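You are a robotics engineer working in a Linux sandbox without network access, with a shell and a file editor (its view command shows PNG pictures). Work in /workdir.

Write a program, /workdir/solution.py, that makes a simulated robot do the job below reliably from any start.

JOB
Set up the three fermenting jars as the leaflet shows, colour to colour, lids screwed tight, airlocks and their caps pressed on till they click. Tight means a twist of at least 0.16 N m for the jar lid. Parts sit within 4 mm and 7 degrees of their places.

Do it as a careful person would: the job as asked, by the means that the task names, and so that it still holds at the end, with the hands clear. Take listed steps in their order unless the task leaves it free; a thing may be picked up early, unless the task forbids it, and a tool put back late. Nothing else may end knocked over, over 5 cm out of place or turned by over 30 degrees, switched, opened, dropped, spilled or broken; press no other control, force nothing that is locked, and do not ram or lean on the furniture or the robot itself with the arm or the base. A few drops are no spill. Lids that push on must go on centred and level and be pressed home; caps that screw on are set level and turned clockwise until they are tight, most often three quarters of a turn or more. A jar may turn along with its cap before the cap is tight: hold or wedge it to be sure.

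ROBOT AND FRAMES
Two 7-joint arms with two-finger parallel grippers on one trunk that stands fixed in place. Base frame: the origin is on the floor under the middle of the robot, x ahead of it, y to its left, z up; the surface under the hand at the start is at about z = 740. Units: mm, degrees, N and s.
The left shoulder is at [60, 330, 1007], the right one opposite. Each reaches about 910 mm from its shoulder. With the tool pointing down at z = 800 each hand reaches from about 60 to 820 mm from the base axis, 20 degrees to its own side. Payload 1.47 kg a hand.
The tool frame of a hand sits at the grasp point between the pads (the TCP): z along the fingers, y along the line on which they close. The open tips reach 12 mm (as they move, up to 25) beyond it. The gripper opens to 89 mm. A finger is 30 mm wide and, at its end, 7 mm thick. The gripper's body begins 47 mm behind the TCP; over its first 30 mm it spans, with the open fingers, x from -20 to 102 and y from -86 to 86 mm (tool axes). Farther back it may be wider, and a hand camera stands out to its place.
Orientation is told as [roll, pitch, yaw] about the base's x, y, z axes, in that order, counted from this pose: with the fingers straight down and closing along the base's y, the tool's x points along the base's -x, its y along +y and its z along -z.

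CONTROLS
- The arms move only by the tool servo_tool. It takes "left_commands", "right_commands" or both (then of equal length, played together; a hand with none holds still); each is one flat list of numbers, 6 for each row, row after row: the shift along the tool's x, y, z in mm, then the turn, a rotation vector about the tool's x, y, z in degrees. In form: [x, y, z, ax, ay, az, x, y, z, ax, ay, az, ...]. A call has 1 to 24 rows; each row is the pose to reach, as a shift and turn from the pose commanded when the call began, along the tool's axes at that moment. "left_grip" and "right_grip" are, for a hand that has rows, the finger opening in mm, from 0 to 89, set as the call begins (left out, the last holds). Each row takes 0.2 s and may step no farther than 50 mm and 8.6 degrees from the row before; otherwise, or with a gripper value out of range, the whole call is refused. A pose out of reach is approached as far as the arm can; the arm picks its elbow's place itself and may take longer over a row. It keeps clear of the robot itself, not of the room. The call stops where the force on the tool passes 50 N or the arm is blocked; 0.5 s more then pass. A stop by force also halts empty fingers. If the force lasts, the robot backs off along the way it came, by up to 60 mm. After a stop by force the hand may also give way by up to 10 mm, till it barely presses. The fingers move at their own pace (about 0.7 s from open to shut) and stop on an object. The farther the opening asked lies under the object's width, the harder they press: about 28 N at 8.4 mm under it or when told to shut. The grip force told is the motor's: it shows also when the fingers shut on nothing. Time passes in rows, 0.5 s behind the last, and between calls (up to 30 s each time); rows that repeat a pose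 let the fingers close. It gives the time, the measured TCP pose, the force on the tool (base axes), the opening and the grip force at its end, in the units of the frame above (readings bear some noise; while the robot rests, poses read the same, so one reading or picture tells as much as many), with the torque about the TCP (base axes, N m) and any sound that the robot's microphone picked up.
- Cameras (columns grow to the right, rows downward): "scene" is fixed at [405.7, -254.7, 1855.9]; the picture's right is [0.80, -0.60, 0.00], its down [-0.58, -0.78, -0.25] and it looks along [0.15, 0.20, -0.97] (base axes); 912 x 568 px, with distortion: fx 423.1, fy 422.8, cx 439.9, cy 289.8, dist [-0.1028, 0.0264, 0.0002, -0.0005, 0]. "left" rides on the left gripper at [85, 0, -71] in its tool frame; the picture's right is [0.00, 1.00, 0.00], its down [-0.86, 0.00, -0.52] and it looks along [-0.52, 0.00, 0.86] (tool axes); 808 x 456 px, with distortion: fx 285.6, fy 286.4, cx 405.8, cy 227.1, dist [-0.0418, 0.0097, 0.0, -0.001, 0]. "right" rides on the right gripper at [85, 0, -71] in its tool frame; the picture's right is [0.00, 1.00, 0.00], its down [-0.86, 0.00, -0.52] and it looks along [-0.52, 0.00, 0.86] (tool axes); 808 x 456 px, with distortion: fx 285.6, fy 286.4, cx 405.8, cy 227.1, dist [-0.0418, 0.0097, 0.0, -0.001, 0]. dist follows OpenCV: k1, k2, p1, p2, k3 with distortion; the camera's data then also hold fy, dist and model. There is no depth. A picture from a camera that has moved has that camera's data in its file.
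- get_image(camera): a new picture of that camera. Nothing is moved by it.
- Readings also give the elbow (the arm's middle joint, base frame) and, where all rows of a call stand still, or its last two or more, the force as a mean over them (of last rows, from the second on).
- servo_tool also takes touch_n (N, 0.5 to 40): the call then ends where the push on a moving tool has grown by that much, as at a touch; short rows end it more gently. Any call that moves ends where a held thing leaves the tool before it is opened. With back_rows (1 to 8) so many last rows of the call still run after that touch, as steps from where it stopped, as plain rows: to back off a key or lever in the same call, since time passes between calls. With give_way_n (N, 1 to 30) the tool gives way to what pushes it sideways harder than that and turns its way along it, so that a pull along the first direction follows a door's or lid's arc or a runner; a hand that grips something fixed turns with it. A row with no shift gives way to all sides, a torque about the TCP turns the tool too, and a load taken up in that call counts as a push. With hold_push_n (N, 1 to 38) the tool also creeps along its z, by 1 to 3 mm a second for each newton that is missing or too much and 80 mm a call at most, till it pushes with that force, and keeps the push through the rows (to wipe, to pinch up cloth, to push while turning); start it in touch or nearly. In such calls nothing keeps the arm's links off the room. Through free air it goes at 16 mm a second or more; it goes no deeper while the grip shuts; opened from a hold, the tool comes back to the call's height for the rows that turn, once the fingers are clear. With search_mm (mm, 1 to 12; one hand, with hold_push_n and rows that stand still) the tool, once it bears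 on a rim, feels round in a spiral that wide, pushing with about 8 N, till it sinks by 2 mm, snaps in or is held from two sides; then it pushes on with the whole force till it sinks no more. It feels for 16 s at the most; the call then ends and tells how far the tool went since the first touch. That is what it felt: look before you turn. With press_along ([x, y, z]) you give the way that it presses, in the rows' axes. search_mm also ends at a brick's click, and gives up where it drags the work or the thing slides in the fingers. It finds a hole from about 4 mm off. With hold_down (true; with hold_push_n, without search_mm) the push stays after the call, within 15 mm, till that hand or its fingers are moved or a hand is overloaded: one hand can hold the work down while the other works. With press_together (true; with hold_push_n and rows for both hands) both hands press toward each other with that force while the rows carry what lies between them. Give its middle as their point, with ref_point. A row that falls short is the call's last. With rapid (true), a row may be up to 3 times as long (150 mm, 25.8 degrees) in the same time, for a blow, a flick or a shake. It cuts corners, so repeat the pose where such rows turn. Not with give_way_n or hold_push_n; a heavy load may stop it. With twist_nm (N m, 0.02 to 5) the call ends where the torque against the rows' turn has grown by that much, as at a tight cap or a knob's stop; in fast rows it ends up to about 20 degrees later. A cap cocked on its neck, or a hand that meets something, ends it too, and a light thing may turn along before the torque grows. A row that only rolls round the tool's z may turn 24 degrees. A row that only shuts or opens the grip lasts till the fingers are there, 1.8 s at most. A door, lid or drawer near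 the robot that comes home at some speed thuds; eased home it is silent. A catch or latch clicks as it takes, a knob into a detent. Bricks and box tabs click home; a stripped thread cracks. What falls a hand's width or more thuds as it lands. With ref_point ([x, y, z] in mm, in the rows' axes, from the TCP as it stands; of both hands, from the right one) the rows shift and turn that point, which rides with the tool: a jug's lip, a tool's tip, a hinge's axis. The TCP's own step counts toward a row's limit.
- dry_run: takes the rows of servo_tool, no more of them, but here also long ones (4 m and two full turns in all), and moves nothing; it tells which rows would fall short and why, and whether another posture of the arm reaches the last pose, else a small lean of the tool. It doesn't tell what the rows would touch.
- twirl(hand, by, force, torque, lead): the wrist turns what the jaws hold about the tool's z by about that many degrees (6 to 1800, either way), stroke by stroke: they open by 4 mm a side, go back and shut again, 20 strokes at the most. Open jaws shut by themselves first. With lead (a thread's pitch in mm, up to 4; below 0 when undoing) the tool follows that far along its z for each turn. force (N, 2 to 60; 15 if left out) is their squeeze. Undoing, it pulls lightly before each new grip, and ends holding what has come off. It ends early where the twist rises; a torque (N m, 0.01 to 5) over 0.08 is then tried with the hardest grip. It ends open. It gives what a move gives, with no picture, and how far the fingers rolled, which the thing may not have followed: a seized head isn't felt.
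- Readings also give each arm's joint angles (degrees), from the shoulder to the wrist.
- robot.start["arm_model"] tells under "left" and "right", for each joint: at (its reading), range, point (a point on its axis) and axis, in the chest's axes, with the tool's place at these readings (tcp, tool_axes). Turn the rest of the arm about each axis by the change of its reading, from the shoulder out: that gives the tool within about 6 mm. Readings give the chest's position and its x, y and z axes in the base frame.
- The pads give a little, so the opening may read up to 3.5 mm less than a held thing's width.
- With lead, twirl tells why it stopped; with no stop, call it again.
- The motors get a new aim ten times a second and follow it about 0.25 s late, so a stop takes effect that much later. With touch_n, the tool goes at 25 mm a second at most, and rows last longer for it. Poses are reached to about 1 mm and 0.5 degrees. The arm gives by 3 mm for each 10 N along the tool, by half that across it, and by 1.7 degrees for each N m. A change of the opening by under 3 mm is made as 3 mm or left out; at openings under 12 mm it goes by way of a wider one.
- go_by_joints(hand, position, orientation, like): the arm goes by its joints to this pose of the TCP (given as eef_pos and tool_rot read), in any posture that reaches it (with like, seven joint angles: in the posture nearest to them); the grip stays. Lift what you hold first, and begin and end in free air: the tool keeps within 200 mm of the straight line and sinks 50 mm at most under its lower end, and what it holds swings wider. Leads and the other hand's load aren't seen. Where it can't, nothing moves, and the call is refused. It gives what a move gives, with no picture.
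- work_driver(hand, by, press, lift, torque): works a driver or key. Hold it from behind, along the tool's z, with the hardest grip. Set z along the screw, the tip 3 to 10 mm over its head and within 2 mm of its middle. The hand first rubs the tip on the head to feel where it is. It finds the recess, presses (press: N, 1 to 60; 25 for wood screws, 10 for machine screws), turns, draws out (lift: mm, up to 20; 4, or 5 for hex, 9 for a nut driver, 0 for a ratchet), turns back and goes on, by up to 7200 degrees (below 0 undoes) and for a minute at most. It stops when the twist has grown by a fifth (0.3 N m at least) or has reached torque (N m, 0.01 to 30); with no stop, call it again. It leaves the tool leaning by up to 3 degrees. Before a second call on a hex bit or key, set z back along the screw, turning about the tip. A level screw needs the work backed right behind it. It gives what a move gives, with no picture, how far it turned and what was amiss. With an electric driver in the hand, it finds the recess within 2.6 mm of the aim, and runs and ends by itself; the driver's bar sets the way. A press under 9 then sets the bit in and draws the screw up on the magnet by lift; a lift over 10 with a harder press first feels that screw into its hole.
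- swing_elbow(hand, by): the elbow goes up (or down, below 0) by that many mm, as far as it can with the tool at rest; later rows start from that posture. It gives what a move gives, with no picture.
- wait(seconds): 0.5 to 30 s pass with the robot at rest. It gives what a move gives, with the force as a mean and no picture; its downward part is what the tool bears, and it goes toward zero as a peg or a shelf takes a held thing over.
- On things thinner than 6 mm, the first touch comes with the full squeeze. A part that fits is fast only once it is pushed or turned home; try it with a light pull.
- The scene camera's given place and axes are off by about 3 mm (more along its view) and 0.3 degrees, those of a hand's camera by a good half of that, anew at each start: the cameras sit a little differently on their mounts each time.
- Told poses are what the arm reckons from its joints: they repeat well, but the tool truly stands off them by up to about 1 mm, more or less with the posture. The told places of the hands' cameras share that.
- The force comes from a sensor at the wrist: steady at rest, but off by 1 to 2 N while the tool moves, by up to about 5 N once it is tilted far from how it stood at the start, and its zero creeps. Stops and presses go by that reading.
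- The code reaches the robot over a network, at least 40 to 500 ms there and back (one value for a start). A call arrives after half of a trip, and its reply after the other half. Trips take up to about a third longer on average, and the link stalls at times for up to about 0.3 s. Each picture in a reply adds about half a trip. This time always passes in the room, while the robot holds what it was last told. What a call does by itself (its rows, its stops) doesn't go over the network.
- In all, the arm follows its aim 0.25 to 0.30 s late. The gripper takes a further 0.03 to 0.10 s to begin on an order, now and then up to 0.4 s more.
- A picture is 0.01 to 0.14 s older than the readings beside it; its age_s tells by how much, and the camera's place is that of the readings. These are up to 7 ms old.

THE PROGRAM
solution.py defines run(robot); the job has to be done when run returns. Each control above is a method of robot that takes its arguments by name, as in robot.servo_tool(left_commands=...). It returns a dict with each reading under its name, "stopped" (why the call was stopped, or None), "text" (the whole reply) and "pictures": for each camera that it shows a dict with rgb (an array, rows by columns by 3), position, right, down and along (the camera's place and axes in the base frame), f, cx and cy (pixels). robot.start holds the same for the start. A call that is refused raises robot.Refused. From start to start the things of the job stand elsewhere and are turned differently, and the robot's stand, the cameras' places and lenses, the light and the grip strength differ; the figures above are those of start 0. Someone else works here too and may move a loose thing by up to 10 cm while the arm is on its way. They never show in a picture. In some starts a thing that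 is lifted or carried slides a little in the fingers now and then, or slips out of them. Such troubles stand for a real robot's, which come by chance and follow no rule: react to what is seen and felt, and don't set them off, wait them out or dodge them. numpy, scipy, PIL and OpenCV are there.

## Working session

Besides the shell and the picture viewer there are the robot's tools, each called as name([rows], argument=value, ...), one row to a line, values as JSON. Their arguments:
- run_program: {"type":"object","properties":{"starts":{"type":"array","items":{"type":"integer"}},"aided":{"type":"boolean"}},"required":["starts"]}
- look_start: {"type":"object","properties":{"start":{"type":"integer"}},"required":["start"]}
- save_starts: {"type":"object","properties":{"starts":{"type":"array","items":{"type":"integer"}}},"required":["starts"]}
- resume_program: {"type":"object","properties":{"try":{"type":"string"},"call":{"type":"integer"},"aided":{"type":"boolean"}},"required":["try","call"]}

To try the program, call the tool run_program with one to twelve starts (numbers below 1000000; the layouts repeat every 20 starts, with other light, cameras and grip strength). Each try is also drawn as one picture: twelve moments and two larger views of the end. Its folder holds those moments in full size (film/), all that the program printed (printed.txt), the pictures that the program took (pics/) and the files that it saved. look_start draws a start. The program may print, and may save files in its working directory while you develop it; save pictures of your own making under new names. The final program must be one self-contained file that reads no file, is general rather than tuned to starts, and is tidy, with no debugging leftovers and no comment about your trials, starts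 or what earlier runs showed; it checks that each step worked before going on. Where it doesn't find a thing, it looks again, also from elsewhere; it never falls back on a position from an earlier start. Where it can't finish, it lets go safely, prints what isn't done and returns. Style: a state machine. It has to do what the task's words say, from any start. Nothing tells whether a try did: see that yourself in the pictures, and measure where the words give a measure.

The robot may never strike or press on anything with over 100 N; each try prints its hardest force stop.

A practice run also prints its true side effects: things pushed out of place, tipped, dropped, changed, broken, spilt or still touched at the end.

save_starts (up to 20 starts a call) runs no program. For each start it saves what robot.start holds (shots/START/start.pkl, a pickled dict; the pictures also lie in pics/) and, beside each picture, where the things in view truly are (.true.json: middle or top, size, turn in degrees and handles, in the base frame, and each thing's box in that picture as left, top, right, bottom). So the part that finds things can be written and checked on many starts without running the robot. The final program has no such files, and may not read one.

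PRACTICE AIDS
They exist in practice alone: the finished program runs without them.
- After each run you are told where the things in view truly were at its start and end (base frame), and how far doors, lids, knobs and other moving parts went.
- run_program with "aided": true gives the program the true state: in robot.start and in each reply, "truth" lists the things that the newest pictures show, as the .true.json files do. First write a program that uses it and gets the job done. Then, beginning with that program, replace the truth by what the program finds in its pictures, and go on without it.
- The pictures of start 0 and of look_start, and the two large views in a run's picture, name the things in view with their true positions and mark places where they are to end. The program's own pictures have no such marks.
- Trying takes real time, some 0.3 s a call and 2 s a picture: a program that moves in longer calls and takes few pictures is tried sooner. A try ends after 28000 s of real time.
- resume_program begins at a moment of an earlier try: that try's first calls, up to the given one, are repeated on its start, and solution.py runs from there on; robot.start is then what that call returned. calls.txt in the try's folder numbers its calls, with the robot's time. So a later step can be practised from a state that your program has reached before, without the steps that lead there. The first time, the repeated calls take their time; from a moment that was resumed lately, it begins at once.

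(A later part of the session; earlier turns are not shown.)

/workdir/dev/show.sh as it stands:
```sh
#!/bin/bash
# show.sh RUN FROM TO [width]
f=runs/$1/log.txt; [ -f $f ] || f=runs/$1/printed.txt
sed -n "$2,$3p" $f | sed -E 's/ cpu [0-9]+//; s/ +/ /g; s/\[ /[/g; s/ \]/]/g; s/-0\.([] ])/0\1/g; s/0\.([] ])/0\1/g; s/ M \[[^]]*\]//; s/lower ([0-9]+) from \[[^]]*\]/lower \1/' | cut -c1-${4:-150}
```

```bash
cd /workdir && cat src/f_plan* && cat dev/footer.py
```

```text
# ---------------------------------------------------------------- grips and plans

TILTS = (0, 15, -15, 30, -30, 45, -45, 55)
HOVER = 65.0
PLAY = 14.0
RELAY_COST = 3.0
DRAG = 26.0


def grips(width, height, tilts=TILTS, depth=0.0, aside=10.0):
    """Grips in which the axis meets the pads at a height, and at a depth from their tips.

    With no depth, that is the height of the fingers' lowest corner, and tilted fingers reach
    aside of the axis.
    """
    poses = []
    for tilt in tilts:
        axes, off = turn((0, tilt, 0)) @ TOOL_DOWN, 0 if depth else aside * np.clip(tilt / 20, -1, 1)
        lift = 0 if depth else (15 - abs(off)) * abs(np.sin(np.radians(tilt)))
        poses.append(pose(UP * (height + lift) - axes @ (-off, 0, fingertip(width) - depth), axes))
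    return Grips(width, np.array(poses))


def grips_all_round(width, height, depth=5.0, yaw=0):
    """Grips from every side, with the middle or a corner of the pads."""
    return Grips(width, np.array([upright(0, yaw) @ grip @ pose((aside, 0, 0))
                                  for grip in grips(width, height, range(-180, 180, 5), depth).poses
                                  for aside in (0, -7, 7, -11, 11)]))


@dataclass(frozen=True, eq=False)
class Fitting:
    """How a part is held and how it goes into its place. Heights count from that place."""

    grips: Grips
    rescues: list           # the grips that pick it up after a fall, or out of a corner
    entry: float            # where it begins to go in
    seated: float           # below which it is in
    drop: float = 0.0       # where the fingers are about to meet the rim and let it slide down
    touch: float = 5.0      # the force that tells that it is down
    push: bool = False      # whether it may be pressed home while it is held
    screws: bool = False
    top: float = 0.0        # where fingers press on it, if it has to click


JAR_FITTING = Fitting(grips(55.4, 48, depth=12), [grips_all_round(55.4, 36, 14)],
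                      entry=18, seated=6, touch=6)
WEIGHT_FITTING = Fitting(grips(13.8, 15.5), [grips_all_round(36, 5.5)],
                         entry=28.5, seated=19, drop=14.5, touch=4)
LID_FITTING = Fitting(grips(52, 2.5), [grips_all_round(52, 7)], entry=12.5, seated=9, screws=True)
LID_SCREWING = grips(52, 2.5, tilts=[0])
CUP_FITTING = Fitting(grips(33.6, 49, (-45, -60, -35, -90, -105, 90, 105, 120, 135), depth=6),
                      [grips_all_round(33.6, height, 6) for height in (49, 33, 65)],
                      entry=9.5, seated=4.5, push=True, top=71.8)
BELL_FITTING = Fitting(grips(18.8, 22), [grips_all_round(18.8, height, 4) for height in (23, 8)],
                       entry=38.5, seated=23.5, drop=18, touch=4)
CAP_FITTING = Fitting(grips(39.4, 2.5), [grips_all_round(39.4, 3, 4)],
                      entry=9, seated=5.5, touch=12, top=11.5)
SLATE_FITTING = Fitting(grips(5.8, 47, depth=10),
                        [grips_all_round(5.8, 43, 12), grips_all_round(45.6, 29, 4, yaw=90)],
                        entry=18, seated=9)
TAMPER_FITTING = Fitting(grips(24, 107, depth=10), [grips_all_round(18, 62, 7)], entry=18, seated=8)


def nearest_stance(shape, frame, near):
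    """A frame, turned about its z to lie nearest to another while the shape looks the same."""
    axes = (inverse(frame) @ near)[:3, :3]
    yaw = heading((turn(swing(axes[:, 2], UP)) @ axes)[:, 0])
    return frame @ upright(0, round(yaw / shape.period) * shape.period if shape.period else yaw)


# Tool poses (grips x turns of the part), and what each would cost each arm.
Options = namedtuple("Options", "grips frames costs")
# An arm, its grip and the tool's poses. With a spot, that is where the part is set down.
Choice = namedtuple("Choice", "cost arm width grip frames spot", defaults=[None])


class Planner:
    """Chooses arms and grips that are within reach and clear of everything."""

    def __init__(self, world, arms):
        self.world, self.arms = world, arms

    def room(self, frames, opening, besides):
        """How far the hand stays from things at each pose; below zero if it meets table or wall."""
        (_, back), (right, left) = self.world.table
        room = np.full(len(frames), -1.0)
        for first in range(0, len(frames), 64):
            points = placed(frames[first:first + 64], hand_points(round(opening)))
            inside = np.flatnonzero((points[..., 2].min(1) > TABLE + 1.5) & (points[..., 0].max(1) < back)
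                                    & (points[..., 1].min(1) > right - 60) & (points[..., 1].max(1) < left + 60))
            if len(inside):
                room[first + inside] = self.world.clearance(points[inside], *besides)
        return room

    def options(self, part, frame, grips, play=PLAY, above=40, besides=()):
        """The ways to hold a part at a frame, with the hand free to open and to rise from there."""
        turns = np.array([upright(0, yaw) for yaw in range(0, 360, part.shape.period or 15)])
        frames = (frame @ turns)[None] @ grips.poses[:, None]
        raised = upright(UP * above) @ frames
        lean = angle_between(frames[..., :3, 2], -UP)
        costs = []
        for arm in self.arms:
            spare = np.minimum(arm.linkage.spare_reach(frames), arm.linkage.spare_reach(raised))
            twist = np.abs(arm.linkage.twist(frames))
            across = -np.minimum(arm.sign * frames[..., 1, 3],
                                 arm.sign * (frames[..., 1, 3] - FLANGE * frames[..., 1, 2]))
            able = ((spare > REACH_MARGIN) & (twist < 152) & (across < 310) & (lean < 62)
                    & (np.abs(frames[..., 2, 1]) < 0.3))
            cost = ((lean / 38) ** 2 + 4 * frames[..., 2, 1] ** 2 + 0.4 * (twist / 150) ** 4
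                    + 0.7 * np.exp(-spare.clip(0) / 15) + across.clip(0) / 400)
            costs.append(np.where(able, cost, np.inf))
        costs = np.array(costs)
        able = np.isfinite(costs).any(0)
        if able.any():
            room = self.room(frames[able], grips.width + play, (part, *besides))
            costs[:, able] += np.where(room > 2.5, 3 * np.exp(-room / 5), np.inf)
        return Options(grips, frames, costs)

    def leaving(self, task, part, grips):
        fitting = task.fitting
        return self.options(part, shifted(task.goal, UP * fitting.drop), grips, 8,
                            fitting.entry - fitting.drop + 12, [task.support])

    @staticmethod
    def least_costs(*ends):
        return sum(end.costs.min(2) for end in ends)

    def choose(self, *ends, only=None, rather=None):
        """The cheapest arm and grip that serve all ends and that the joints allow."""
        for _ in range(40):
            totals = self.least_costs(*ends)
            totals[[only not in (None, arm) for arm in self.arms]] = np.inf
            totals[[rather is arm for arm in self.arms]] -= 0.4
            side, grip = np.unravel_index(totals.argmin(), totals.shape)
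            if np.isinf(totals[side, grip]):
                break
            arm, turns = self.arms[side], [end.costs[side, grip].argmin() for end in ends]
            frames = [end.frames[grip, index] for end, index in zip(ends, turns)]
            for end, index, frame in zip(ends, turns, frames):
                if not arm.reaches(frame):
                    end.costs[side, grip, index] = np.inf
                    break
            else:
                width, poses = ends[0].grips
                return Choice(totals[side, grip], arm, width, poses[grip], frames)
        return None

    def spots(self, part, rest, count=8):
        """Poses of a resting part in easy reach, with bare table around them, and near the stand."""
        places = table_grid((400, 661), (-400, 401), 20).reshape(-1, 3)
        free = np.min([thing.distance(places + 8 * UP) for thing in self.world.known(part)], 0)
        free -= part.shape.size
        appeal = np.where(free > 12, free.clip(0, 90) - 0.1 * norm(places - self.world.stand.middle), -np.inf)
        for _ in range(count):
            if appeal.max() > -np.inf:
                place = places[appeal.argmax()]
                appeal[norm(places - place) < 100] = -np.inf
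                yield from (upright(place, yaw) @ rest for yaw in resting_turns(part.shape, rest, 22))

    def set_downs(self, part, rest, grips, *ends, only=None):
        """The ways to leave a part on a free spot."""
        for spot in self.spots(part, rest):
            choice = self.choose(*ends, self.options(part, spot, grips, 9, 30), only=only)
            if choice:
                yield choice._replace(spot=choice.frames[-1] @ inverse(choice.grip))

    def resting_place(self, arm):
        """A pose on a free spot in which an arm can leave its load, as laid out if possible."""
        part = arm.load
        for rest in (*part.shape.landings, part.shape.resting(part.pose[:3, :3])):
            for choice in self.set_downs(part, rest, arm.grips, only=arm):
                return choice.spot
        raise Trouble(f"there is no room to leave the {part.name}")

    def rescues(self, part, frame, fitting, rests):
        """The ways to bring a fallen part from a frame to one of some rests."""
        for rest, grips in itertools.product(rests, fitting.rescues):
            usable = np.isfinite(self.options(part, frame, grips).costs).any((0, 2))
            if usable.any():
                grips = grips._replace(poses=grips.poses[usable])
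                yield from self.set_downs(part, rest, grips, self.options(part, frame, grips))

    def right(self, part, fitting):
        """A move that sets a fallen part up, or tips it that way, or lays it where that can be done."""
        shape = part.shape
        better = [rest for rest in shape.landings + shape.falls if shape.tipped(rest) < part.tipped - 44]
        shifts = self.rescues(part, part.pose, fitting, [shape.resting(part.pose[:3, :3])])
        shifts = (shift for shift in shifts if any(self.rescues(part, shift.spot, fitting, better)))
        return next(itertools.chain(self.rescues(part, part.pose, fitting, better), shifts), None)

    def plan(self, task, part):
        """The first move on a part's way to its place."""
        if part.fallen:
            return self.right(part, task.fitting)
        grips = task.fitting.grips
        start, end = self.options(part, part.pose, grips), self.leaving(task, part, grips)
        best = self.choose(start, end)
        limit = (best.cost if best else np.inf) - RELAY_COST
        if self.least_costs(start).min() + self.least_costs(end).min() < limit:
            stops = [self.options(part, spot, grips) for spot in self.spots(part, part.shape.rest)]
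            costs = [self.least_costs(start, stop).min() + self.least_costs(stop, end).min()
                     for stop in stops]
            for index in np.argsort(costs)[:8]:
                first = self.choose(start, stops[index]) if costs[index] < limit else None
                second = first and self.choose(stops[index], end)
                if second and first.cost + second.cost < limit:
                    limit = first.cost + second.cost
                    best = first._replace(cost=limit + RELAY_COST,
                                          spot=first.frames[1] @ inverse(first.grip))
        if best is None and np.isfinite(end.costs).any():
            return next(self.rescues(part, part.pose, task.fitting, [part.shape.rest]), None)
        return best

    def drag(self, part):
        """Fingertips on top of a part, and the shift that draws it farthest from other things."""
        points = apply(part.pose, part.shape.points)
        top = points[points[:, 2] > points[:, 2].max() - 1.5]
        top = np.r_[top[:, :2].mean(0), top[:, 2].max()]
        shifts = np.array(dots(DRAG, 0, 24))
        room = self.world.clearance(points + shifts[:, None], part)
        room += self.world.clearance(points + shifts[:, None] / 3, part)
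        room -= 0.1 * norm(top + shifts - self.world.stand.middle)
        shift, tips = shifts[room.argmax()], grips(2, 0, TILTS[:7], aside=15)
        frame = upright(top - 0.2 * shift, heading(shift))
        start, end = (self.options(part, shifted(frame, by), tips, 0, 20) for by in (0, shift))
        return self.choose(start._replace(costs=start.costs + end.costs)), shift


# ---- development hooks
import pickle, time, traceback
np.set_printoptions(suppress=True, linewidth=200, precision=1)
import builtins
def print(*a, **k):
    with open('log.txt', 'a') as f: builtins.print(*a, file=f, **k)
    if str(a[0]).startswith(('Trouble', 'Not done')): builtins.print(f"{DEV['clock']:.0f}", str(' '.join(map(str, a)))[:90])
DEV = dict(job=None, n=0, clock=0, truth=None, state='', skip=SKIP_STEPS)
_read = Arm.read
def read(self, reply):
    _read(self, reply)
    DEV['clock'] = reply.get('clock', 0); DEV['reply'] = reply
    extra = [l[:150] for l in reply['text'].split('\n') if l.startswith(('heard', 'stopped', 'fingers', 'strokes', 'short', 'row', 'note')) and 'as much as was asked' not in l]
    if extra: print('      *', extra)
    return reply
Arm.read = read
def brief(a):
    yaw, lean = yaw_and_lean(a.at[:3, :3])
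    return f"{a.side[0]} {a.at[:3,3]} yaw {yaw:.0f} lean {norm(lean):.0f} o {a.opening} j {np.round(a.joints).astype(int).tolist()}"
_look = Arm.look
def look(self):
    shot = _look(self); job = DEV['job']; w = job.world; DEV['n'] += 1
    p = dict(shot.picture); p['rgb'] = cv2.imencode('.png', p['rgb'])[1]
    task = job.task
    pickle.dump(dict(pic=p, side=self.side, at=self.at, joints=self.joints, opening=self.opening, error=self.camera.error, colours=self.camera.table_colours[:], state=DEV['state'],
                     poses=[None if t.pose is None else t.pose.copy() for t in w.things], on_stand=[w.things.index(t) for t in w.on_stand], table=w.table,
                     part=w.things.index(task.part) if task and task.part else None, support=w.things.index(task.support) if task and task.support in w.things else None,
                     hold=self.hold if self.load else None, truth=DEV['truth']), open(f"x{DEV['n']:03d}_{DEV['state']}.pkl", 'wb'))
    return shot
Arm.look = look
def off_truth(t):
    T = DEV['truth']
    if not T or t.pose is None: return ''
    T = [q for q in T if t.name.split()[-1].replace('airlock', 'cup') in q['name'].split()[-1]] or T
    near = min(T, key=lambda q: norm(t.middle - q['centre']))
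    if norm(np.array(near['centre']) - t.middle) > 40: return ''
    return f" true-est {np.array(near['centre']) - t.middle}" + (f" tilt {near.get('tilt')}" if near.get('tilt') else '')
_lower = Arm.lower
def lower(self, goal, force, step=4.0):
    before = self.at[:3, 3] - goal[:3, 3]
    r = _lower(self, goal, force, step); task = DEV['job'].task
    h = f"part-goal {self.load.pose[:3,3] - task.goal[:3,3]}" if self.load else ''
    print(f"      lower {force:.0f} from {before} to {self.at[:3,3] - goal[:3,3]} touch {r} {h} F {self.force} M {DEV['reply'][self.side + '_moment']} o {self.opening}")
    return r
Arm.lower = lower
_check = Arm.check_load
def check_load(self, shot):
    before = self.hold; r = _check(self, shot)
    d = np.r_[apply(self.hold, self.load.shape.middle) - apply(before, self.load.shape.middle), turn_vector(self.hold[:3, :3] @ before[:3, :3].T)]
    print(f"      x{DEV['n']} in hand {self.load.name} {d} score {edge_scores([shot], self.load.shape, self.load.pose, self.world.known(self.load))[0]:.2f}{off_truth(self.load)}"); return r
Arm.check_load = check_load
_measure = World.measure
def measure(self, thing, shots, *a, **k):
    before = thing.pose; r = _measure(self, thing, shots, *a, **k); task = DEV['job'].task
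    if not r or thing is not self.stand and task and thing in (task.part, task.support) or norm(thing.middle - apply(before, thing.shape.middle)) > 1.2:
        print(f"      x{DEV['n']} measure {thing.name} {r} {thing.score:.2f} moved {apply(thing.pose, thing.shape.middle) - apply(before, thing.shape.middle)} {turn_vector(thing.pose[:3,:3] @ before[:3,:3].T)}{off_truth(thing)}")
    return r
World.measure = measure
_snap = snap
def snap(thing, shots, others):
    before = thing.pose; _snap(thing, shots, others); d = apply(thing.pose, thing.shape.middle) - apply(before, thing.shape.middle)
    if norm(d) > 0.8: print(f"      snap {thing.name} {d}{off_truth(thing)}")
_sits = World.sits
def sits(self, part, *a):
    r = _sits(self, part, *a); print(f"      x{DEV['n']} sits {part.name} {r} {part.score:.2f}{off_truth(part)}"); return r
World.sits = sits
_seek = World.seek
def seek(self, things, *a, **k):
    todo = [t for t in things if t.pose is None]; _seek(self, things, *a, **k)
    if todo: print('      seek', '; '.join(f"{t.name} " + ('-' if t.pose is None else f"{t.middle[:2].round()} {t.score:.2f}" + (f" TIPPED {t.tipped:.0f}" if t.fallen else '') + (off_truth(t) if DEV['state'] == 'search' else '')) for t in todo))
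World.seek = seek
_straighten = Arm.straighten
def straighten(self):
    j = self.joints; _straighten(self); print('      straighten', j.round(), '->', brief(self))
Arm.straighten = straighten
_raise = Arm.raise_elbow
def raise_elbow(self):
    j = self.joints; _raise(self)
    if j is not self.joints: print('      elbow', j.round(), '->', self.joints.round())
Arm.raise_elbow = raise_elbow
def logged(name):
    old = getattr(Job, name)
    def state(self):
        DEV['job'], DEV['state'] = self, name
        if 'get' not in DEV:
            DEV['get'] = self.robot.get_image
            def get_image(**k):
                r = DEV['get'](**k); DEV['truth'] = r.get('truth'); return r
            self.robot.get_image = get_image
        r = old(self); task = self.task
        if name == 'finish': import resource; print('MB', resource.getrusage(resource.RUSAGE_SELF).ru_maxrss // 1000, 'cpu', time.process_time())
        if name == 'survey':
            print('table', self.world.table.ravel(), 'cameras', [np.round(a.camera.error, 2).tolist() for a in self.arms], 'missing', [t.name for t in self.world.missing()])
            for step in DEV['skip']:
                for t in self.steps[step]: t.done, t.part = True, t.parts[0]; self.inspected = True
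        if name == 'plan' and r == self.approach:
            c = self.choice
            print(f"== {DEV['clock']:.0f} cpu {time.process_time():.0f} {task.part.name} at {task.part.middle} -> {task.support.name}: {c.arm.side} w {c.width} cost {c.cost:.1f} leans {[round(angle_between(f[:3,2], -UP)) for f in c.frames]} psi {[round(c.arm.linkage.twist(f)) for f in c.frames]}" + ('' if self.spot is None else f" VIA {self.spot[:3,3]}"))
        elif name not in ('choose', 'fasten', 'plan', 'release'):
            print(f"   {DEV['clock']:.0f} {name} {brief(self.arm)}")
        return r
    setattr(Job, name, state)
for name in 'survey search choose plan drag approach grasp set_down carry seat release fasten screw press verify inspect recover finish'.split():
    logged(name)
```

```bash
cd /workdir && cat src/d_world* && cat src/a_base.py
```

```text
# ---------------------------------------------------------------- what is where

FOUND = 0.2     # the least score of a thing that is there
SHARP = 0.45    # the edge score that tells so even where glare hides its colour
MOVED_BY = 130.0
NEARLY_STILL = np.array([2, 2, 0.01, 0.01, 0.01, 1])
IN_POCKET = np.array([0.5, 0.5, 0.3, 0.01, 0.01, 2])
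IN_PLACE = np.array([1, 1, 0.5, 1, 1, 2])


def square(centre, reach):
    return np.array([(middle - reach, middle + reach) for middle in centre[:2]])


class World:
    """The things of the job, as far as they have been found."""

    def __init__(self):
        self.leaflet, self.rack = Thing("leaflet", LEAFLET), Thing("rack", RACK)
        self.stand = Thing("stand", STAND)
        self.jars = [Thing(FILLINGS[c] + " jar", jar_shape(c)) for c in COLOURS]
        self.weights = [Thing("weight", WEIGHT) for _ in COLOURS]
        self.lids = [Thing(c + " lid", lid_shape(c)) for c in COLOURS]
        self.cups = [Thing(c + " airlock", cup_shape(c)) for c in COLOURS]
        self.bells = [Thing("bell", BELL) for _ in COLOURS]
        self.caps = [Thing(c + " cap", cap_shape(c)) for c in COLOURS]
        self.slate, self.tamper = Thing("slate", SLATE), Thing("tamper", TAMPER)
        self.parts = [*self.jars, *self.weights, *self.lids, *self.cups, *self.bells, *self.caps,
                      self.slate, self.tamper]
        self.things = [self.leaflet, self.stand, self.rack, *self.parts]
        self.on_stand = []
        self.table = np.array([(150.0, 1150.0), (-900.0, 900.0)])

    def known(self, *besides):
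        return [thing for thing in self.things if thing.pose is not None and thing not in besides]

    def missing(self):
        return [thing for thing in (self.stand, *self.parts) if thing.pose is None]

    def seek_leaflet(self, shots):
        """Finds the leaning sheet as a gap in the table's colour, and then by its edges."""
        sheet = apply(LEAFLET.rest, [(x, 0, z) for x in np.linspace(-195, 195, 7) for z in (15, 50, 150)])
        before = [(x, -20, 0) for x in np.linspace(-200, 200, 9)]
        beside = [(x, 0, 0) for x in (-260, -235, 235, 260)]
        places = table_grid(*(self.table - [(0, 100), (-180, 180)]), 15).reshape(-1, 3)

        def table_at(points, yaw):
            return share_at(shots, "table", places[:, None] + apply(upright(0, yaw), points)).mean(1)

        yaws = np.arange(-120, -59, 6)
        shares = np.array([(1 - table_at(sheet, yaw)) ** 3 * table_at(before, yaw)
                           * (0.3 + table_at(beside, yaw)) for yaw in yaws])
        offers = []
        for _ in range(3):
            yaw_index, place_index = np.unravel_index(shares.argmax(), shares.shape)
            place, yaw = places[place_index], yaws[yaw_index]
            shares[:, norm(places - place) < 50] = 0
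            for reach in (32, 12):
                shifts = table_grid(*square((0, 0), reach), reach / 8, 0).reshape(-1, 3)
                turns = yaw + np.linspace(-1, 1, 9) * reach / 4
                table = np.array([edge_scores(shots, LEAFLET, upright(place, angle) @ LEAFLET.rest, [], shifts)
                                  for angle in turns])
                yaw_index, shift_index = np.unravel_index(table.argmax(), table.shape)
                place, yaw = place + shifts[shift_index], turns[yaw_index]
            offers.append((table.max(), upright(place, yaw) @ LEAFLET.rest))
        score, frame = max(offers, key=lambda offer: offer[0])
        if score > 1.5 * FOUND:
            self.leaflet.pose = frame

    def seek(self, things, shots, area=None, spare=3, fallen=False):
        """Gives those things that have no place the best free ones that the shots show."""
        things = [thing for thing in things if thing.pose is None]
        if not things:
            return
        limits = self.table + (-40 * fallen, 40 * fallen)
        chart = Chart(shots, limits if area is None else area.clip(*limits.T[..., None]), self.known())
        offers = []
        for shape, count in Counter(thing.shape for thing in things).items():
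            fits = [fit for rest in (shape.rest, *(shape.falls if fallen else ()))
                    for place in chart.seeds(shape, rest, count + spare)
                    for fit in match(shots, shape, rest, place, self.known())]
            fits += self.propped_fits(shape, chart) if fallen else []
            for score, frame in (fit for fit in fits if fit[0] > FOUND):
                rank = score * (chart.bare_around(shape, frame) ** 2 if fallen else 1)
                offers += [(rank * thing.trust(frame), score, frame, thing)
                           for thing in things if thing.shape is shape]
        for _, score, frame, thing in sorted(offers, key=lambda offer: -offer[0]):
            if thing.pose is None and self.is_free(thing.shape, frame):
                thing.pose, thing.score = frame, score

    def propped_fits(self, shape, chart):
        """Scores and poses of a shape where it may lean on another thing."""
        others = self.known()
        for slant in shape.slants:
            for place in chart.seeds(shape, slant, 2):
                if any(other.distance(place + 10 * UP) < shape.size for other in others):
                    for score, frame in match(chart.shots, shape, slant, place, others, FREE):
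                        points = apply(frame, shape.points)
                        if self.clearance(points[None])[0] < 12 and points[:, 2].min() > TABLE - 3:
                            yield 0.75 * score, frame

    def seek_all(self, shots):
        if self.leaflet.pose is None:
            self.seek_leaflet(shots)
        self.seek([self.stand], shots)
        for spare in (2, 5, 9):
            self.seek([self.rack, *self.parts], shots, spare=spare)

    def is_free(self, shape, frame):
        points = apply(frame, np.vstack([(shape.points + shape.middle) / 2, shape.middle]))
        return all(other.distance(points).min() > 0 for other in self.known())

    def calibrate(self, shots):
        """Fits the things near a camera and its place on its mount together."""
        looks = [(thing, [shot for shot in shots if norm(thing.middle - shot.place) < 420], ON_TABLE)
                 for thing in self.known(self.leaflet, *self.on_stand)]
        adjust(looks, self.known(), [shots[0].camera], reaches=(3, 3, 2, 2, 1.5, 1.5))
        for shot in shots:
            shot.recalibrate()

    def measure(self, thing, shots, slack=ON_TABLE, axes=np.eye(3)):
        """Fits a thing anew where it is thought to be. Tells whether it is there."""
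        before, others = thing.pose, self.known(thing)
        adjust([(thing, shots, slack)], others, axes=axes)
        thing.score = scores(shots, thing.shape, thing.pose, others)[0]
        found = thing.score > FOUND or edge_scores(shots, thing.shape, thing.pose, others)[0] > SHARP
        if not found:
            thing.pose = before
        elif thing is self.stand:
            self.carry_along(before)
        return found

    def carry_along(self, before):
        """Moves the parts on the stand as the stand has moved from an earlier pose."""
        for part in self.on_stand:
            part.pose = self.stand.pose @ inverse(before) @ part.pose

    def follow(self, thing, shots):
        """Finds a loose thing where it was or where it has been moved. Tells whether it did."""
        if self.measure(thing, shots):
            return True
        before, fallen = thing.pose, thing.fallen
        area = square(thing.middle, MOVED_BY + thing.shape.size)
        riders = self.on_stand if thing is self.stand else []
        poses = [rider.pose for rider in riders]
        for unknown in (thing, *riders):
            unknown.pose = None
        self.seek([thing], shots, area, fallen=fallen)
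        found = thing.pose is not None
        if not found:
            thing.pose = before
        for rider, frame in zip(riders, poses):
            rider.pose = thing.pose @ inverse(before) @ frame
        return found

    def locate(self, support, shots):
        """Measures the stand, and a part on it. Tells whether the stand is where it was."""
        found, height = self.measure(self.stand, shots, NEARLY_STILL), support.pose[2, 3]
        if support is not self.stand and self.measure(support, shots, IN_POCKET):
            support.pose[2, 3] = height
        return found

    def sits(self, part, shots, *besides):
        """Whether the shots show a part on the stand where it should be, and upright."""
        self.measure(self.stand, shots, NEARLY_STILL)
        trial, others = Thing("trial", part.shape), self.known(part, *besides)
        trial.pose = part.pose
        adjust([(trial, shots, IN_PLACE)], others)
        part.score = scores(shots, part.shape, trial.pose, others)[0]
        return (part.score > 0.75 * FOUND and norm(trial.middle - part.middle) < 3
                and angle_between(trial.pose[:3, 2], UP) < 4)

    def shows_well(self, shot, thing):
        return worth(shot, thing.shape, thing.pose, self.known(thing)) > 0.5 / 330 ** 2

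    def refresh(self, shot, *besides):
        """Keeps track of the loose things that a picture shows well."""
        for thing in self.known(self.leaflet, *self.on_stand, *besides):
            if self.shows_well(shot, thing):
                self.follow(thing, [shot])

    def review(self, shots, area):
        """Forgets the loose parts that no longer show, and seeks the missing ones, fallen or not."""
        for part in self.known(self.leaflet, self.stand, self.rack, *self.on_stand):
            good = [shot for shot in shots if self.shows_well(shot, part)]
            if len(good) > 1 and not self.measure(part, good):
                part.pose = None
        self.seek(self.missing(), shots, area, spare=6, fallen=True)

    def clearance(self, points, *besides):
        """How far each set of points stays from the things, up to 30 mm."""
        flat = points.reshape(-1, 3)
        distances = np.full(len(flat), 30.0)
        for thing in self.known(*besides):
            extent = apply(thing.pose, thing.shape.points)
            near = np.flatnonzero(flat[:, 2] < extent[:, 2].max() + 30)
            for axis in (0, 1):
                near = near[abs(flat[near, axis] - thing.middle[axis]) < thing.shape.size + 30]
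            margin = 12 if thing is self.leaflet else 0
            distances[near] = np.minimum(distances[near], thing.distance(flat[near]) - margin)
        return distances.reshape(points.shape[:-1]).min(-1)

    def roof(self, points, *besides):
        """The height at which points pass over everything, even if it has been moved a little."""
        roof = np.full(len(points), TABLE + 30)
        for thing in self.known(self.leaflet, *besides):
            top = apply(thing.pose, thing.shape.points)[:, 2].max()
            near = norm(points[:, :2] - thing.middle[:2]) < thing.shape.size + 80
            roof[near] = roof[near].clip(top + 14)
        if self.leaflet.pose is not None:
            ground = upright(self.leaflet.pose[:3, 3], heading(self.leaflet.pose[:3, 0]))
            x, y, _ = apply(inverse(ground), points).T
            slope = np.where(abs(x) < 245, TABLE + ((y + 25) * np.tan(np.radians(60))).clip(0, 290), 0)
            roof = np.maximum(roof, slope)
        return roof
"""Sets up three fermenting jars as the leaflet shows.

The job is a state machine (class Job). It surveys the table with the hand cameras, calibrates
them on what it has found, and works through the leaflet: jars, weights, lids, airlock cups,
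bells, caps, slate and tamper. Each part is looked at, picked, checked in the hand, fitted and
checked in its place. Parts that no single grip can take to their place are first set down nearer.

Units are mm, degrees and N. Poses are 4 x 4 matrices in the base frame.
"""
import itertools
from collections import Counter, namedtuple
from contextlib import suppress
from dataclasses import dataclass
from functools import cache, cached_property

import cv2
import numpy as np
from scipy.spatial.transform import Rotation

TABLE = 740.0
UP = np.array([0.0, 0.0, 1.0])
TOOL_DOWN = np.diag([-1.0, 1.0, -1.0])


class Trouble(Exception):
    """A step did not go as planned."""


# ---------------------------------------------------------------- geometry

def turn(vector):
    return Rotation.from_rotvec(np.asarray(vector, float), degrees=True).as_matrix()


def turn_vector(matrix):
    return Rotation.from_matrix(matrix).as_rotvec(degrees=True)


def orthogonal(matrix):
    left, _, right = np.linalg.svd(matrix)
    return left @ right


def pose(place=(0, 0, 0), axes=None):
    result = np.eye(4)
    result[:3, 3] = place
    if axes is not None:
        result[:3, :3] = axes
    return result


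def upright(place, yaw=0.0):
    return pose(place, turn(UP * yaw))


def inverse(frame):
    return pose(-frame[:3, :3].T @ frame[:3, 3], frame[:3, :3].T)


def apply(frame, points):
    return np.asarray(points, float) @ frame[:3, :3].T + frame[:3, 3]


def shifted(frame, by):
    return pose(frame[:3, 3] + by, frame[:3, :3])


def nudged(frame, step):
    """The frame after a shift and a turn (six numbers) along its own axes."""
    return frame @ pose(step[:3], turn(step[3:]))


def turned_about(frame, point, yaw):
    return upright(point, yaw) @ pose(-point) @ frame


def step_between(start, end):
    change = inverse(start) @ end
    return np.r_[change[:3, 3], turn_vector(change[:3, :3])]


def norm(vectors):
    return np.linalg.norm(vectors, axis=-1)


def unit(vectors):
    return vectors / np.maximum(norm(vectors), 1e-9)[..., None]


def wrap(angle, period=360.0):
    return (angle + period / 2) % period - period / 2


def heading(vector):
    return np.degrees(np.arctan2(vector[..., 1], vector[..., 0]))


def towards(angle):
    return np.array([np.cos(np.radians(angle)), np.sin(np.radians(angle)), 0.0])


def angle_between(first, second):
    return np.degrees(np.arccos(np.clip(np.sum(unit(first) * unit(second), -1), -1, 1)))


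def swing(start, end):
    """The smallest turn that takes one direction to another, as a rotation vector."""
    return unit(np.cross(start, end)) * angle_between(start, end)


def tool_axes(yaw, lean=(0, 0, 0)):
    return turn(lean) @ turn(UP * yaw) @ TOOL_DOWN


def yaw_and_lean(axes):
    lean = swing(-UP, axes[:, 2])
    return heading(-(turn(-lean) @ axes)[:, 0]), lean
```

```bash
cd /workdir && for r in 018_start15 018_start16 018_start17 018_start18 018_start19 018_start22 018_start6 018_start13 018_start14; do echo "## $r"; grep -n "Trouble\|Not done\|stopped" runs/$r/log.txt | cut -c1-170; done; ls runs/018_start15 | head -20
```

```text
## 018_start15
22:Trouble: the carrot jar sat askew in the fingers
49:Trouble: the cabbage jar, or something beside it, has been moved
117:      * ['fingers rolled: 450.0', 'strokes: 5', 'stopped: the twist at the wrist rose to the torque asked for']
133:      * ['fingers rolled: 435.0', 'strokes: 5', 'stopped: the twist at the wrist rose to the torque asked for']
151:      * ['fingers rolled: 454.0', 'strokes: 5', 'stopped: the twist at the wrist rose to the torque asked for']
299:Trouble: the orange cap did not click
305:Trouble: the orange cap did not click
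## 018_start16
48:Trouble: the fingers missed the weight
53:Trouble: the weight, or something beside it, has been moved
104:      * ['fingers rolled: 443.0', 'strokes: 5', 'stopped: the twist at the wrist rose to the torque asked for']
120:      * ['fingers rolled: 443.0', 'strokes: 5', 'stopped: the twist at the wrist rose to the torque asked for']
136:      * ['fingers rolled: 443.0', 'strokes: 5', 'stopped: the twist at the wrist rose to the torque asked for']
289:      * ['stopped in row 17 (left hand): the force on the tool passed its limit at 50 N (the readings are from after the stop); the commanded pose is now the me']
## 018_start17
33:      * ['stopped in row 6 (left hand): the held thing left the tool; the commanded pose is now the measured one']
34:Trouble: the left arm did not get there (stopped in row 6 (left hand): the held thing left the tool; the commanded pose is now the measured one)
110:      * ['fingers rolled: 442.0', 'strokes: 9', 'stopped: the twist at the wrist rose to the torque asked for']
128:      * ['fingers rolled: 434.0', 'strokes: 5', 'stopped: the twist at the wrist rose to the torque asked for']
144:      * ['fingers rolled: 428.0', 'strokes: 5', 'stopped: the twist at the wrist rose to the torque asked for']
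210:Trouble: there is no room to leave the green airlock
213:Trouble: there is no room to leave the green airlock
216:Trouble: there is no room to leave the green airlock
219:Trouble: there is no room to leave the green airlock
252:      * ['heard: thud', 'stopped in row 11 (right hand): the held thing left the tool; the commanded pose is now the measured one']
253:Trouble: the right arm did not get there (stopped in row 11 (right hand): the held thing left the tool; the commanded pose is now the measured one)
278:      * ['heard: thud', 'stopped in row 14 (right hand): the held thing left the tool; the commanded pose is now the measured one']
279:Trouble: the right arm did not get there (stopped in row 14 (right hand): the held thing left the tool; the commanded pose is now the measured one)
## 018_start18
25:      * ['stopped in row 5 (left hand): the held thing left the tool; the commanded pose is now the measured one']
26:Trouble: the left arm did not get there (stopped in row 5 (left hand): the held thing left the tool; the commanded pose is now the measured one)
115:      * ['fingers rolled: 447.0', 'strokes: 5', 'stopped: the twist at the wrist rose to the torque asked for']
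131:      * ['fingers rolled: 443.0', 'strokes: 5', 'stopped: the twist at the wrist rose to the torque asked for']
147:      * ['fingers rolled: 443.0', 'strokes: 5', 'stopped: the twist at the wrist rose to the torque asked for']
158:      * ['heard: thud', 'stopped in row 8 (right hand): the held thing left the tool; the commanded pose is now the measured one']
159:Trouble: the right arm did not get there (stopped in row 8 (right hand): the held thing left the tool; the commanded pose is now the measured one)
247:Trouble: the orange airlock does not go in
266:Trouble: the orange airlock does not go in
315:      * ['stopped in row 6 (right hand): the held thing left the tool; the commanded pose is now the measured one']
316:Trouble: the right arm did not get there (stopped in row 6 (right hand): the held thing left the tool; the commanded pose is now the measured one)
377:Trouble: the right arm did not get there (None)
## 018_start19
99:Trouble: no hand gets at the orange lid
101:Trouble: no hand gets at the orange lid
103:Trouble: no hand gets at the orange lid
105:Trouble: no hand gets at the orange lid
111:Trouble: something is in the way of taking the purple lid
127:      * ['fingers rolled: 445.0', 'strokes: 5', 'stopped: the twist at the wrist rose to the torque asked for']
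143:      * ['fingers rolled: 454.0', 'strokes: 5', 'stopped: the twist at the wrist rose to the torque asked for']
149:      * ['fingers rolled: 434.0', 'strokes: 5', 'stopped: the twist at the wrist rose to the torque asked for']
169:Trouble: there is no room to leave the orange airlock
172:Trouble: there is no room to leave the orange airlock
175:Trouble: there is no room to leave the orange airlock
178:Trouble: there is no room to leave the orange airlock
181:Trouble: there is no room to leave the orange airlock
183:Trouble: there is no room to leave the orange airlock
185:Trouble: there is no room to leave the orange airlock
187:Trouble: there is no room to leave the orange airlock
192:Not done: the green airlock for the green lid.
193:Not done: the purple airlock for the purple lid.
194:Not done: the orange airlock for the orange lid.
195:Not done: the bell for the green airlock.
196:Not done: the bell for the purple airlock.
197:Not done: the bell for the orange airlock.
198:Not done: the green cap for the green airlock.
199:Not done: the purple cap for the purple airlock.
200:Not done: the orange cap for the orange airlock.
201:Not done: the slate for the stand.
202:Not done: the tamper for the stand.
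## 018_start22
95:      * ['fingers rolled: 433.0', 'strokes: 5', 'stopped: the twist at the wrist rose to the torque asked for']
111:      * ['fingers rolled: 439.0', 'strokes: 5', 'stopped: the twist at the wrist rose to the torque asked for']
127:      * ['fingers rolled: 453.0', 'strokes: 5', 'stopped: the twist at the wrist rose to the torque asked for']
141:Trouble: the stand is not where it was
158:Trouble: the purple airlock, or something beside it, has been moved
181:Trouble: the orange airlock has slid in the fingers
197:Trouble: the stand is not where it was
204:Trouble: the stand is not where it was
## 018_start6
96:Trouble: the fingers missed the green lid
101:Trouble: the green lid, or something beside it, has been moved
115:      * ['fingers rolled: 439.0', 'strokes: 5', 'stopped: the twist at the wrist rose to the torque asked for']
136:      * ['fingers rolled: 434.0', 'strokes: 5', 'stopped: the twist at the wrist rose to the torque asked for']
152:      * ['fingers rolled: 453.0', 'strokes: 5', 'stopped: the twist at the wrist rose to the torque asked for']
199:      * ['heard: thud', 'stopped in row 10 (right hand): the held thing left the tool; the commanded pose is now the measured one']
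200:Trouble: the right arm did not get there (stopped in row 10 (right hand): the held thing left the tool; the commanded pose is now the measured one)
## 018_start13
17:Trouble: the carrot jar, or something beside it, has been moved
47:      * ['stopped in row 5 (left hand): the held thing left the tool; the commanded pose is now the measured one']
48:Trouble: the left arm did not get there (stopped in row 5 (left hand): the held thing left the tool; the commanded pose is now the measured one)
121:      * ['fingers rolled: 446.0', 'strokes: 5', 'stopped: the twist at the wrist rose to the torque asked for']
137:      * ['fingers rolled: 431.0', 'strokes: 5', 'stopped: the twist at the wrist rose to the torque asked for']
153:      * ['fingers rolled: 424.0', 'strokes: 5', 'stopped: the twist at the wrist rose to the torque asked for']
183:      * ['stopped in row 4 (right hand): the held thing left the tool; the commanded pose is now the measured one']
184:Trouble: the right arm did not get there (stopped in row 4 (right hand): the held thing left the tool; the commanded pose is now the measured one)
342:      * ['stopped in row 4 (right hand): the held thing left the tool; the commanded pose is now the measured one']
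343:Trouble: the right arm did not get there (stopped in row 4 (right hand): the held thing left the tool; the commanded pose is now the measured one)
## 018_start14
108:      * ['fingers rolled: 434.0', 'strokes: 5', 'stopped: the twist at the wrist rose to the torque asked for']
125:      * ['fingers rolled: 445.0', 'strokes: 5', 'stopped: the twist at the wrist rose to the torque asked for']
143:      * ['fingers rolled: 455.0', 'strokes: 5', 'stopped: the twist at the wrist rose to the torque asked for']
228:      * ['heard: thud', 'stopped in row 14 (right hand): the held thing left the tool; the commanded pose is now the measured one']
229:Trouble: the right arm did not get there (stopped in row 14 (right hand): the held thing left the tool; the commanded pose is now the measured one)
calls.txt
film
film.png
log.txt
pics
printed.txt
solution.py
x001_survey.pkl
x002_survey.pkl
x003_survey.pkl
x004_survey.pkl
x005_survey.pkl
x006_survey.pkl
x007_survey.pkl
x008_survey.pkl
x009_survey.pkl
x010_survey.pkl
x011_survey.pkl
x012_survey.pkl
x013_survey.pkl
```

```bash
cd /workdir && dev/show.sh 018_start15 255 320 200
```

```text
== 825 bell at [863.7 -345.4 755.3] -> green airlock: right w 18.8 cost 3.4 leans [35, 35] psi [56, -35] VIA [440 -180 740]
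 x69 measure bell True 0.66 moved [-0.7 -0.8 0] [0 0 0]
 829 approach r [849.3 -361.1 839.6] yaw -135 lean 35 o 32.9 j [-12, 64, 9, 50, 28, 49, -70]
 lower 5 to [0.4 -0.5 -0.2] touch False F [-0.4 -0.4 0.1] o 32.9
 836 grasp r [848.4 -361.7 774.2] yaw -135 lean 35 o 18.9 j [-12, 70, 10, 48, 28, 45, -73]
 x70 in hand bell [0.8 0.1 0.6 0 2.6 0] score 0.66
 lower 4 to [0.4 0.2 6.2] touch True part-goal [-154.9 -168.4 -122.5] F [-0.4 -0.6 0.6] o 18.9
 852 set_down r [418.4 -179.4 840.5] yaw 180 lean 33 o 28.1 j [-31, -21, 63, 167, -4, -5, 39]
== 852 bell at [440 -180 755.3] -> green airlock: left w 18.8 cost 3.5 leans [0, 0] psi [-7, 4] VIA [500 180 740]
 straighten [-31. -21. 63. 167. -4. -5. 39.] -> r [479.7 -280 1069.9] yaw -180 lean 0 o 28.1 j [0, -11, 6, 112, 1, 79, 6]
 x71 measure bell True 0.61 moved [-0.5 -0.3 0] [0 0 0]
 867 approach l [440.6 -179.4 850.8] yaw 120 lean 0 o 32.9 j [36, 42, 24, 80, -18, 62, 3]
 lower 5 to [0.9 0.1 0.7] touch False F [-0.2 0 0.2] o 32.9
 874 grasp l [440.1 -179.7 787.8] yaw 120 lean 0 o 18.9 j [37, 46, 22, 84, -20, 54, 5]
 x72 in hand bell [0 0.1 0.1 0 -0.4 0] score 0.47
 lower 4 to [0.3 -0.7 6.5] touch True part-goal [-95.4 190.6 -122.2] F [-0.2 -0.1 0.8] o 18.9
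 889 set_down l [499.4 179.5 853.2] yaw 165 lean 0 o 27.8 j [9, 8, 10, 128, -2, 44, 5]
== 889 bell at [500 180 755.3] -> green airlock: left w 18.8 cost 0.1 leans [0, 0] psi [4, 1]
 x73 measure bell True 0.54 moved [-1.2 -1.3 0] [0 0 0]
 890 approach l [499.1 179.9 851.7] yaw 165 lean 0 o 32.9 j [9, 8, 10, 128, -2, 44, 5]
 lower 5 to [-0.3 0.1 -0.4] touch False F [-0.3 0 0.2] o 32.9
 897 grasp l [497.9 178.7 787.] yaw 165 lean 0 o 18.9 j [10, 16, 9, 130, -5, 34, 8]
 902 carry l [594.2 -12.3 959.8] yaw 148 lean 0 o 18.9 j [22, 35, 16, 71, -9, 75, 6]
 x74 in hand bell [0.2 0.2 1. 0 0.2 0] score 0.57
 x74 measure green airlock True 0.32 moved [-0.1 -0.8 0] [0 0 0]
 lower 4 to [0.2 -0.1 -0.3] touch False part-goal [0.2 0.1 17.7] F [0 -0.2 0.2] o 18.9
 908 seat l [594.9 -12.8 928.6] yaw 148 lean 0 o 18.9 j [22, 36, 16, 74, -10, 71, 6]
 x75 sits bell True 0.37
 913 verify l [595. -12.6 962.8] yaw 148 lean 0 o 28.1 j [23, 35, 16, 70, -9, 77, 6]
== 913 orange cap at [524.6 -324. 745.8] -> orange airlock: right w 39.4 cost 0.2 leans [0, 0] psi [14, -1]
 x76 measure orange cap True 0.55 moved [0.6 0.4 0] [0 0 0]
 920 approach r [525.2 -324.4 831.5] yaw -165 lean 0 o 52.9 j [-1, 10, 2, 128, -1, 41, -14]
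 lower 5 to [-0.2 -0.1 0.1] touch False F [-0.4 -0.4 0] o 52.9
 927 grasp r [525.1 -323.7 766.9] yaw -165 lean 0 o 39.2 j [-1, 19, 2, 130, -1, 31, -14]
 931 carry r [596. -165.4 940] yaw -164 lean 0 o 39.2 j [9, 19, 9, 98, -3, 64, 3]
 x77 in hand orange cap [0.1 0.1 0.9 0 -1.5 0] score 0.52
 x77 measure stand True 0.41 moved [1.1 0.6 0] [0 0 0.1]
 x77 measure orange airlock True 0.31 moved [0.2 0 0] [0 0 0]
 lower 12 to [1.9 0.4 19.1] touch True part-goal [2. 0.4 3.1] F [-0.8 -0.7 1.] o 39.2
 936 seat r [598.1 -164.3 922.7] yaw -164 lean 2 o 39.2 j [9, 19, 9, 101, -4, 59, 3]
 x78 measure orange cap True 0.49 moved [-0.2 -0.1 0.2] [0 0 0]
 lower 5 to [0.4 0.2 12.5] touch True F [-0.4 -0.4 1.3] o 16.3
 lower 28 to [2.4 -0.2 28.5] touch True F [-1.6 -1.1 2.4] o 13.3
 lower 38 to [3.6 -0.8 36.5] touch True F [-2.4 -1.1 5.4] o 17.8
Trouble: the orange cap did not click
 958 recover r [597.1 -165.2 988.7] yaw -164 lean 0 o 15.9 j [9, 17, 9, 91, -3, 72, 3]
 x79 measure orange cap True 0.49 moved [-0.4 0.3 0.2] [0 0 0]
 lower 5 to [0 -0.1 12.1] touch True F [-0.6 -0.4 0.7] o 15.9
 lower 28 to [1.3 -0.6 28.2] touch True F [-0.2 -1.2 2.1] o 6.3
 lower 38 to [3.6 0 37.4] touch True F [-0.8 -0.5 2.6] o 12.9
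Trouble: the orange cap did not click
 977 recover r [596.2 -164.5 988.6] yaw -164 lean 0 o 15.9 j [10, 17, 9, 92, -3, 71, 3]
 x80 measure orange cap True 0.49 moved [0.1 0.1 0.1] [0 0 0]
 lower 5 to [-0.1 0.1 12.] touch True F [-0.5 -0.6 1.] o 15.9
 lower 28 to [0.5 0.1 27.8] touch True F [-1.7 -0.1 2.6] o 15.9
 lower 38 to [3.4 0.7 38.1] touch True F [-0.2 -0.1 1.2] o 15.5
 994 press r [595.9 -164.6 976.5] yaw -164 lean 0 o 16.3 j [10, 17, 9, 94, -3, 69, 3]
 x81 sits orange cap True 0.51
 996 verify r [596. -164.4 973.5] yaw -164 lean 0 o 16.3 j [10, 18, 9, 94, -3, 69, 3]
== 996 purple cap at [447.3 -46.3 745.8] -> purple airlock: right w 39.4 cost 0.2 leans [0, 0] psi [9, 6]
 x82 measure purple cap True 0.64 moved [1. 0.5 0] [0 0 0]
 1000 approach r [446.8 -45.9 831.8] yaw -135 lean 0 o 53.3 j [19, 14, 18, 125, -6, 42, -4]
 lower 5 to [0.7 0.4 0.3] touch False F [-0.5 -0.1 0.1] o 53.3
 1006 grasp r [449. -45.4 767.1] yaw -135 lean 0 o 39.2 j [20, 22, 16, 126, -11, 33, -1]
 1010 carry r [597.2 -88.3 939.8] yaw -149 lean 0 o 39.2 j [14, 25, 13, 89, -6, 67, -3]
 x83 in hand purple cap [-0.3 0 0.5 0 -1.4 0] score 0.48
```

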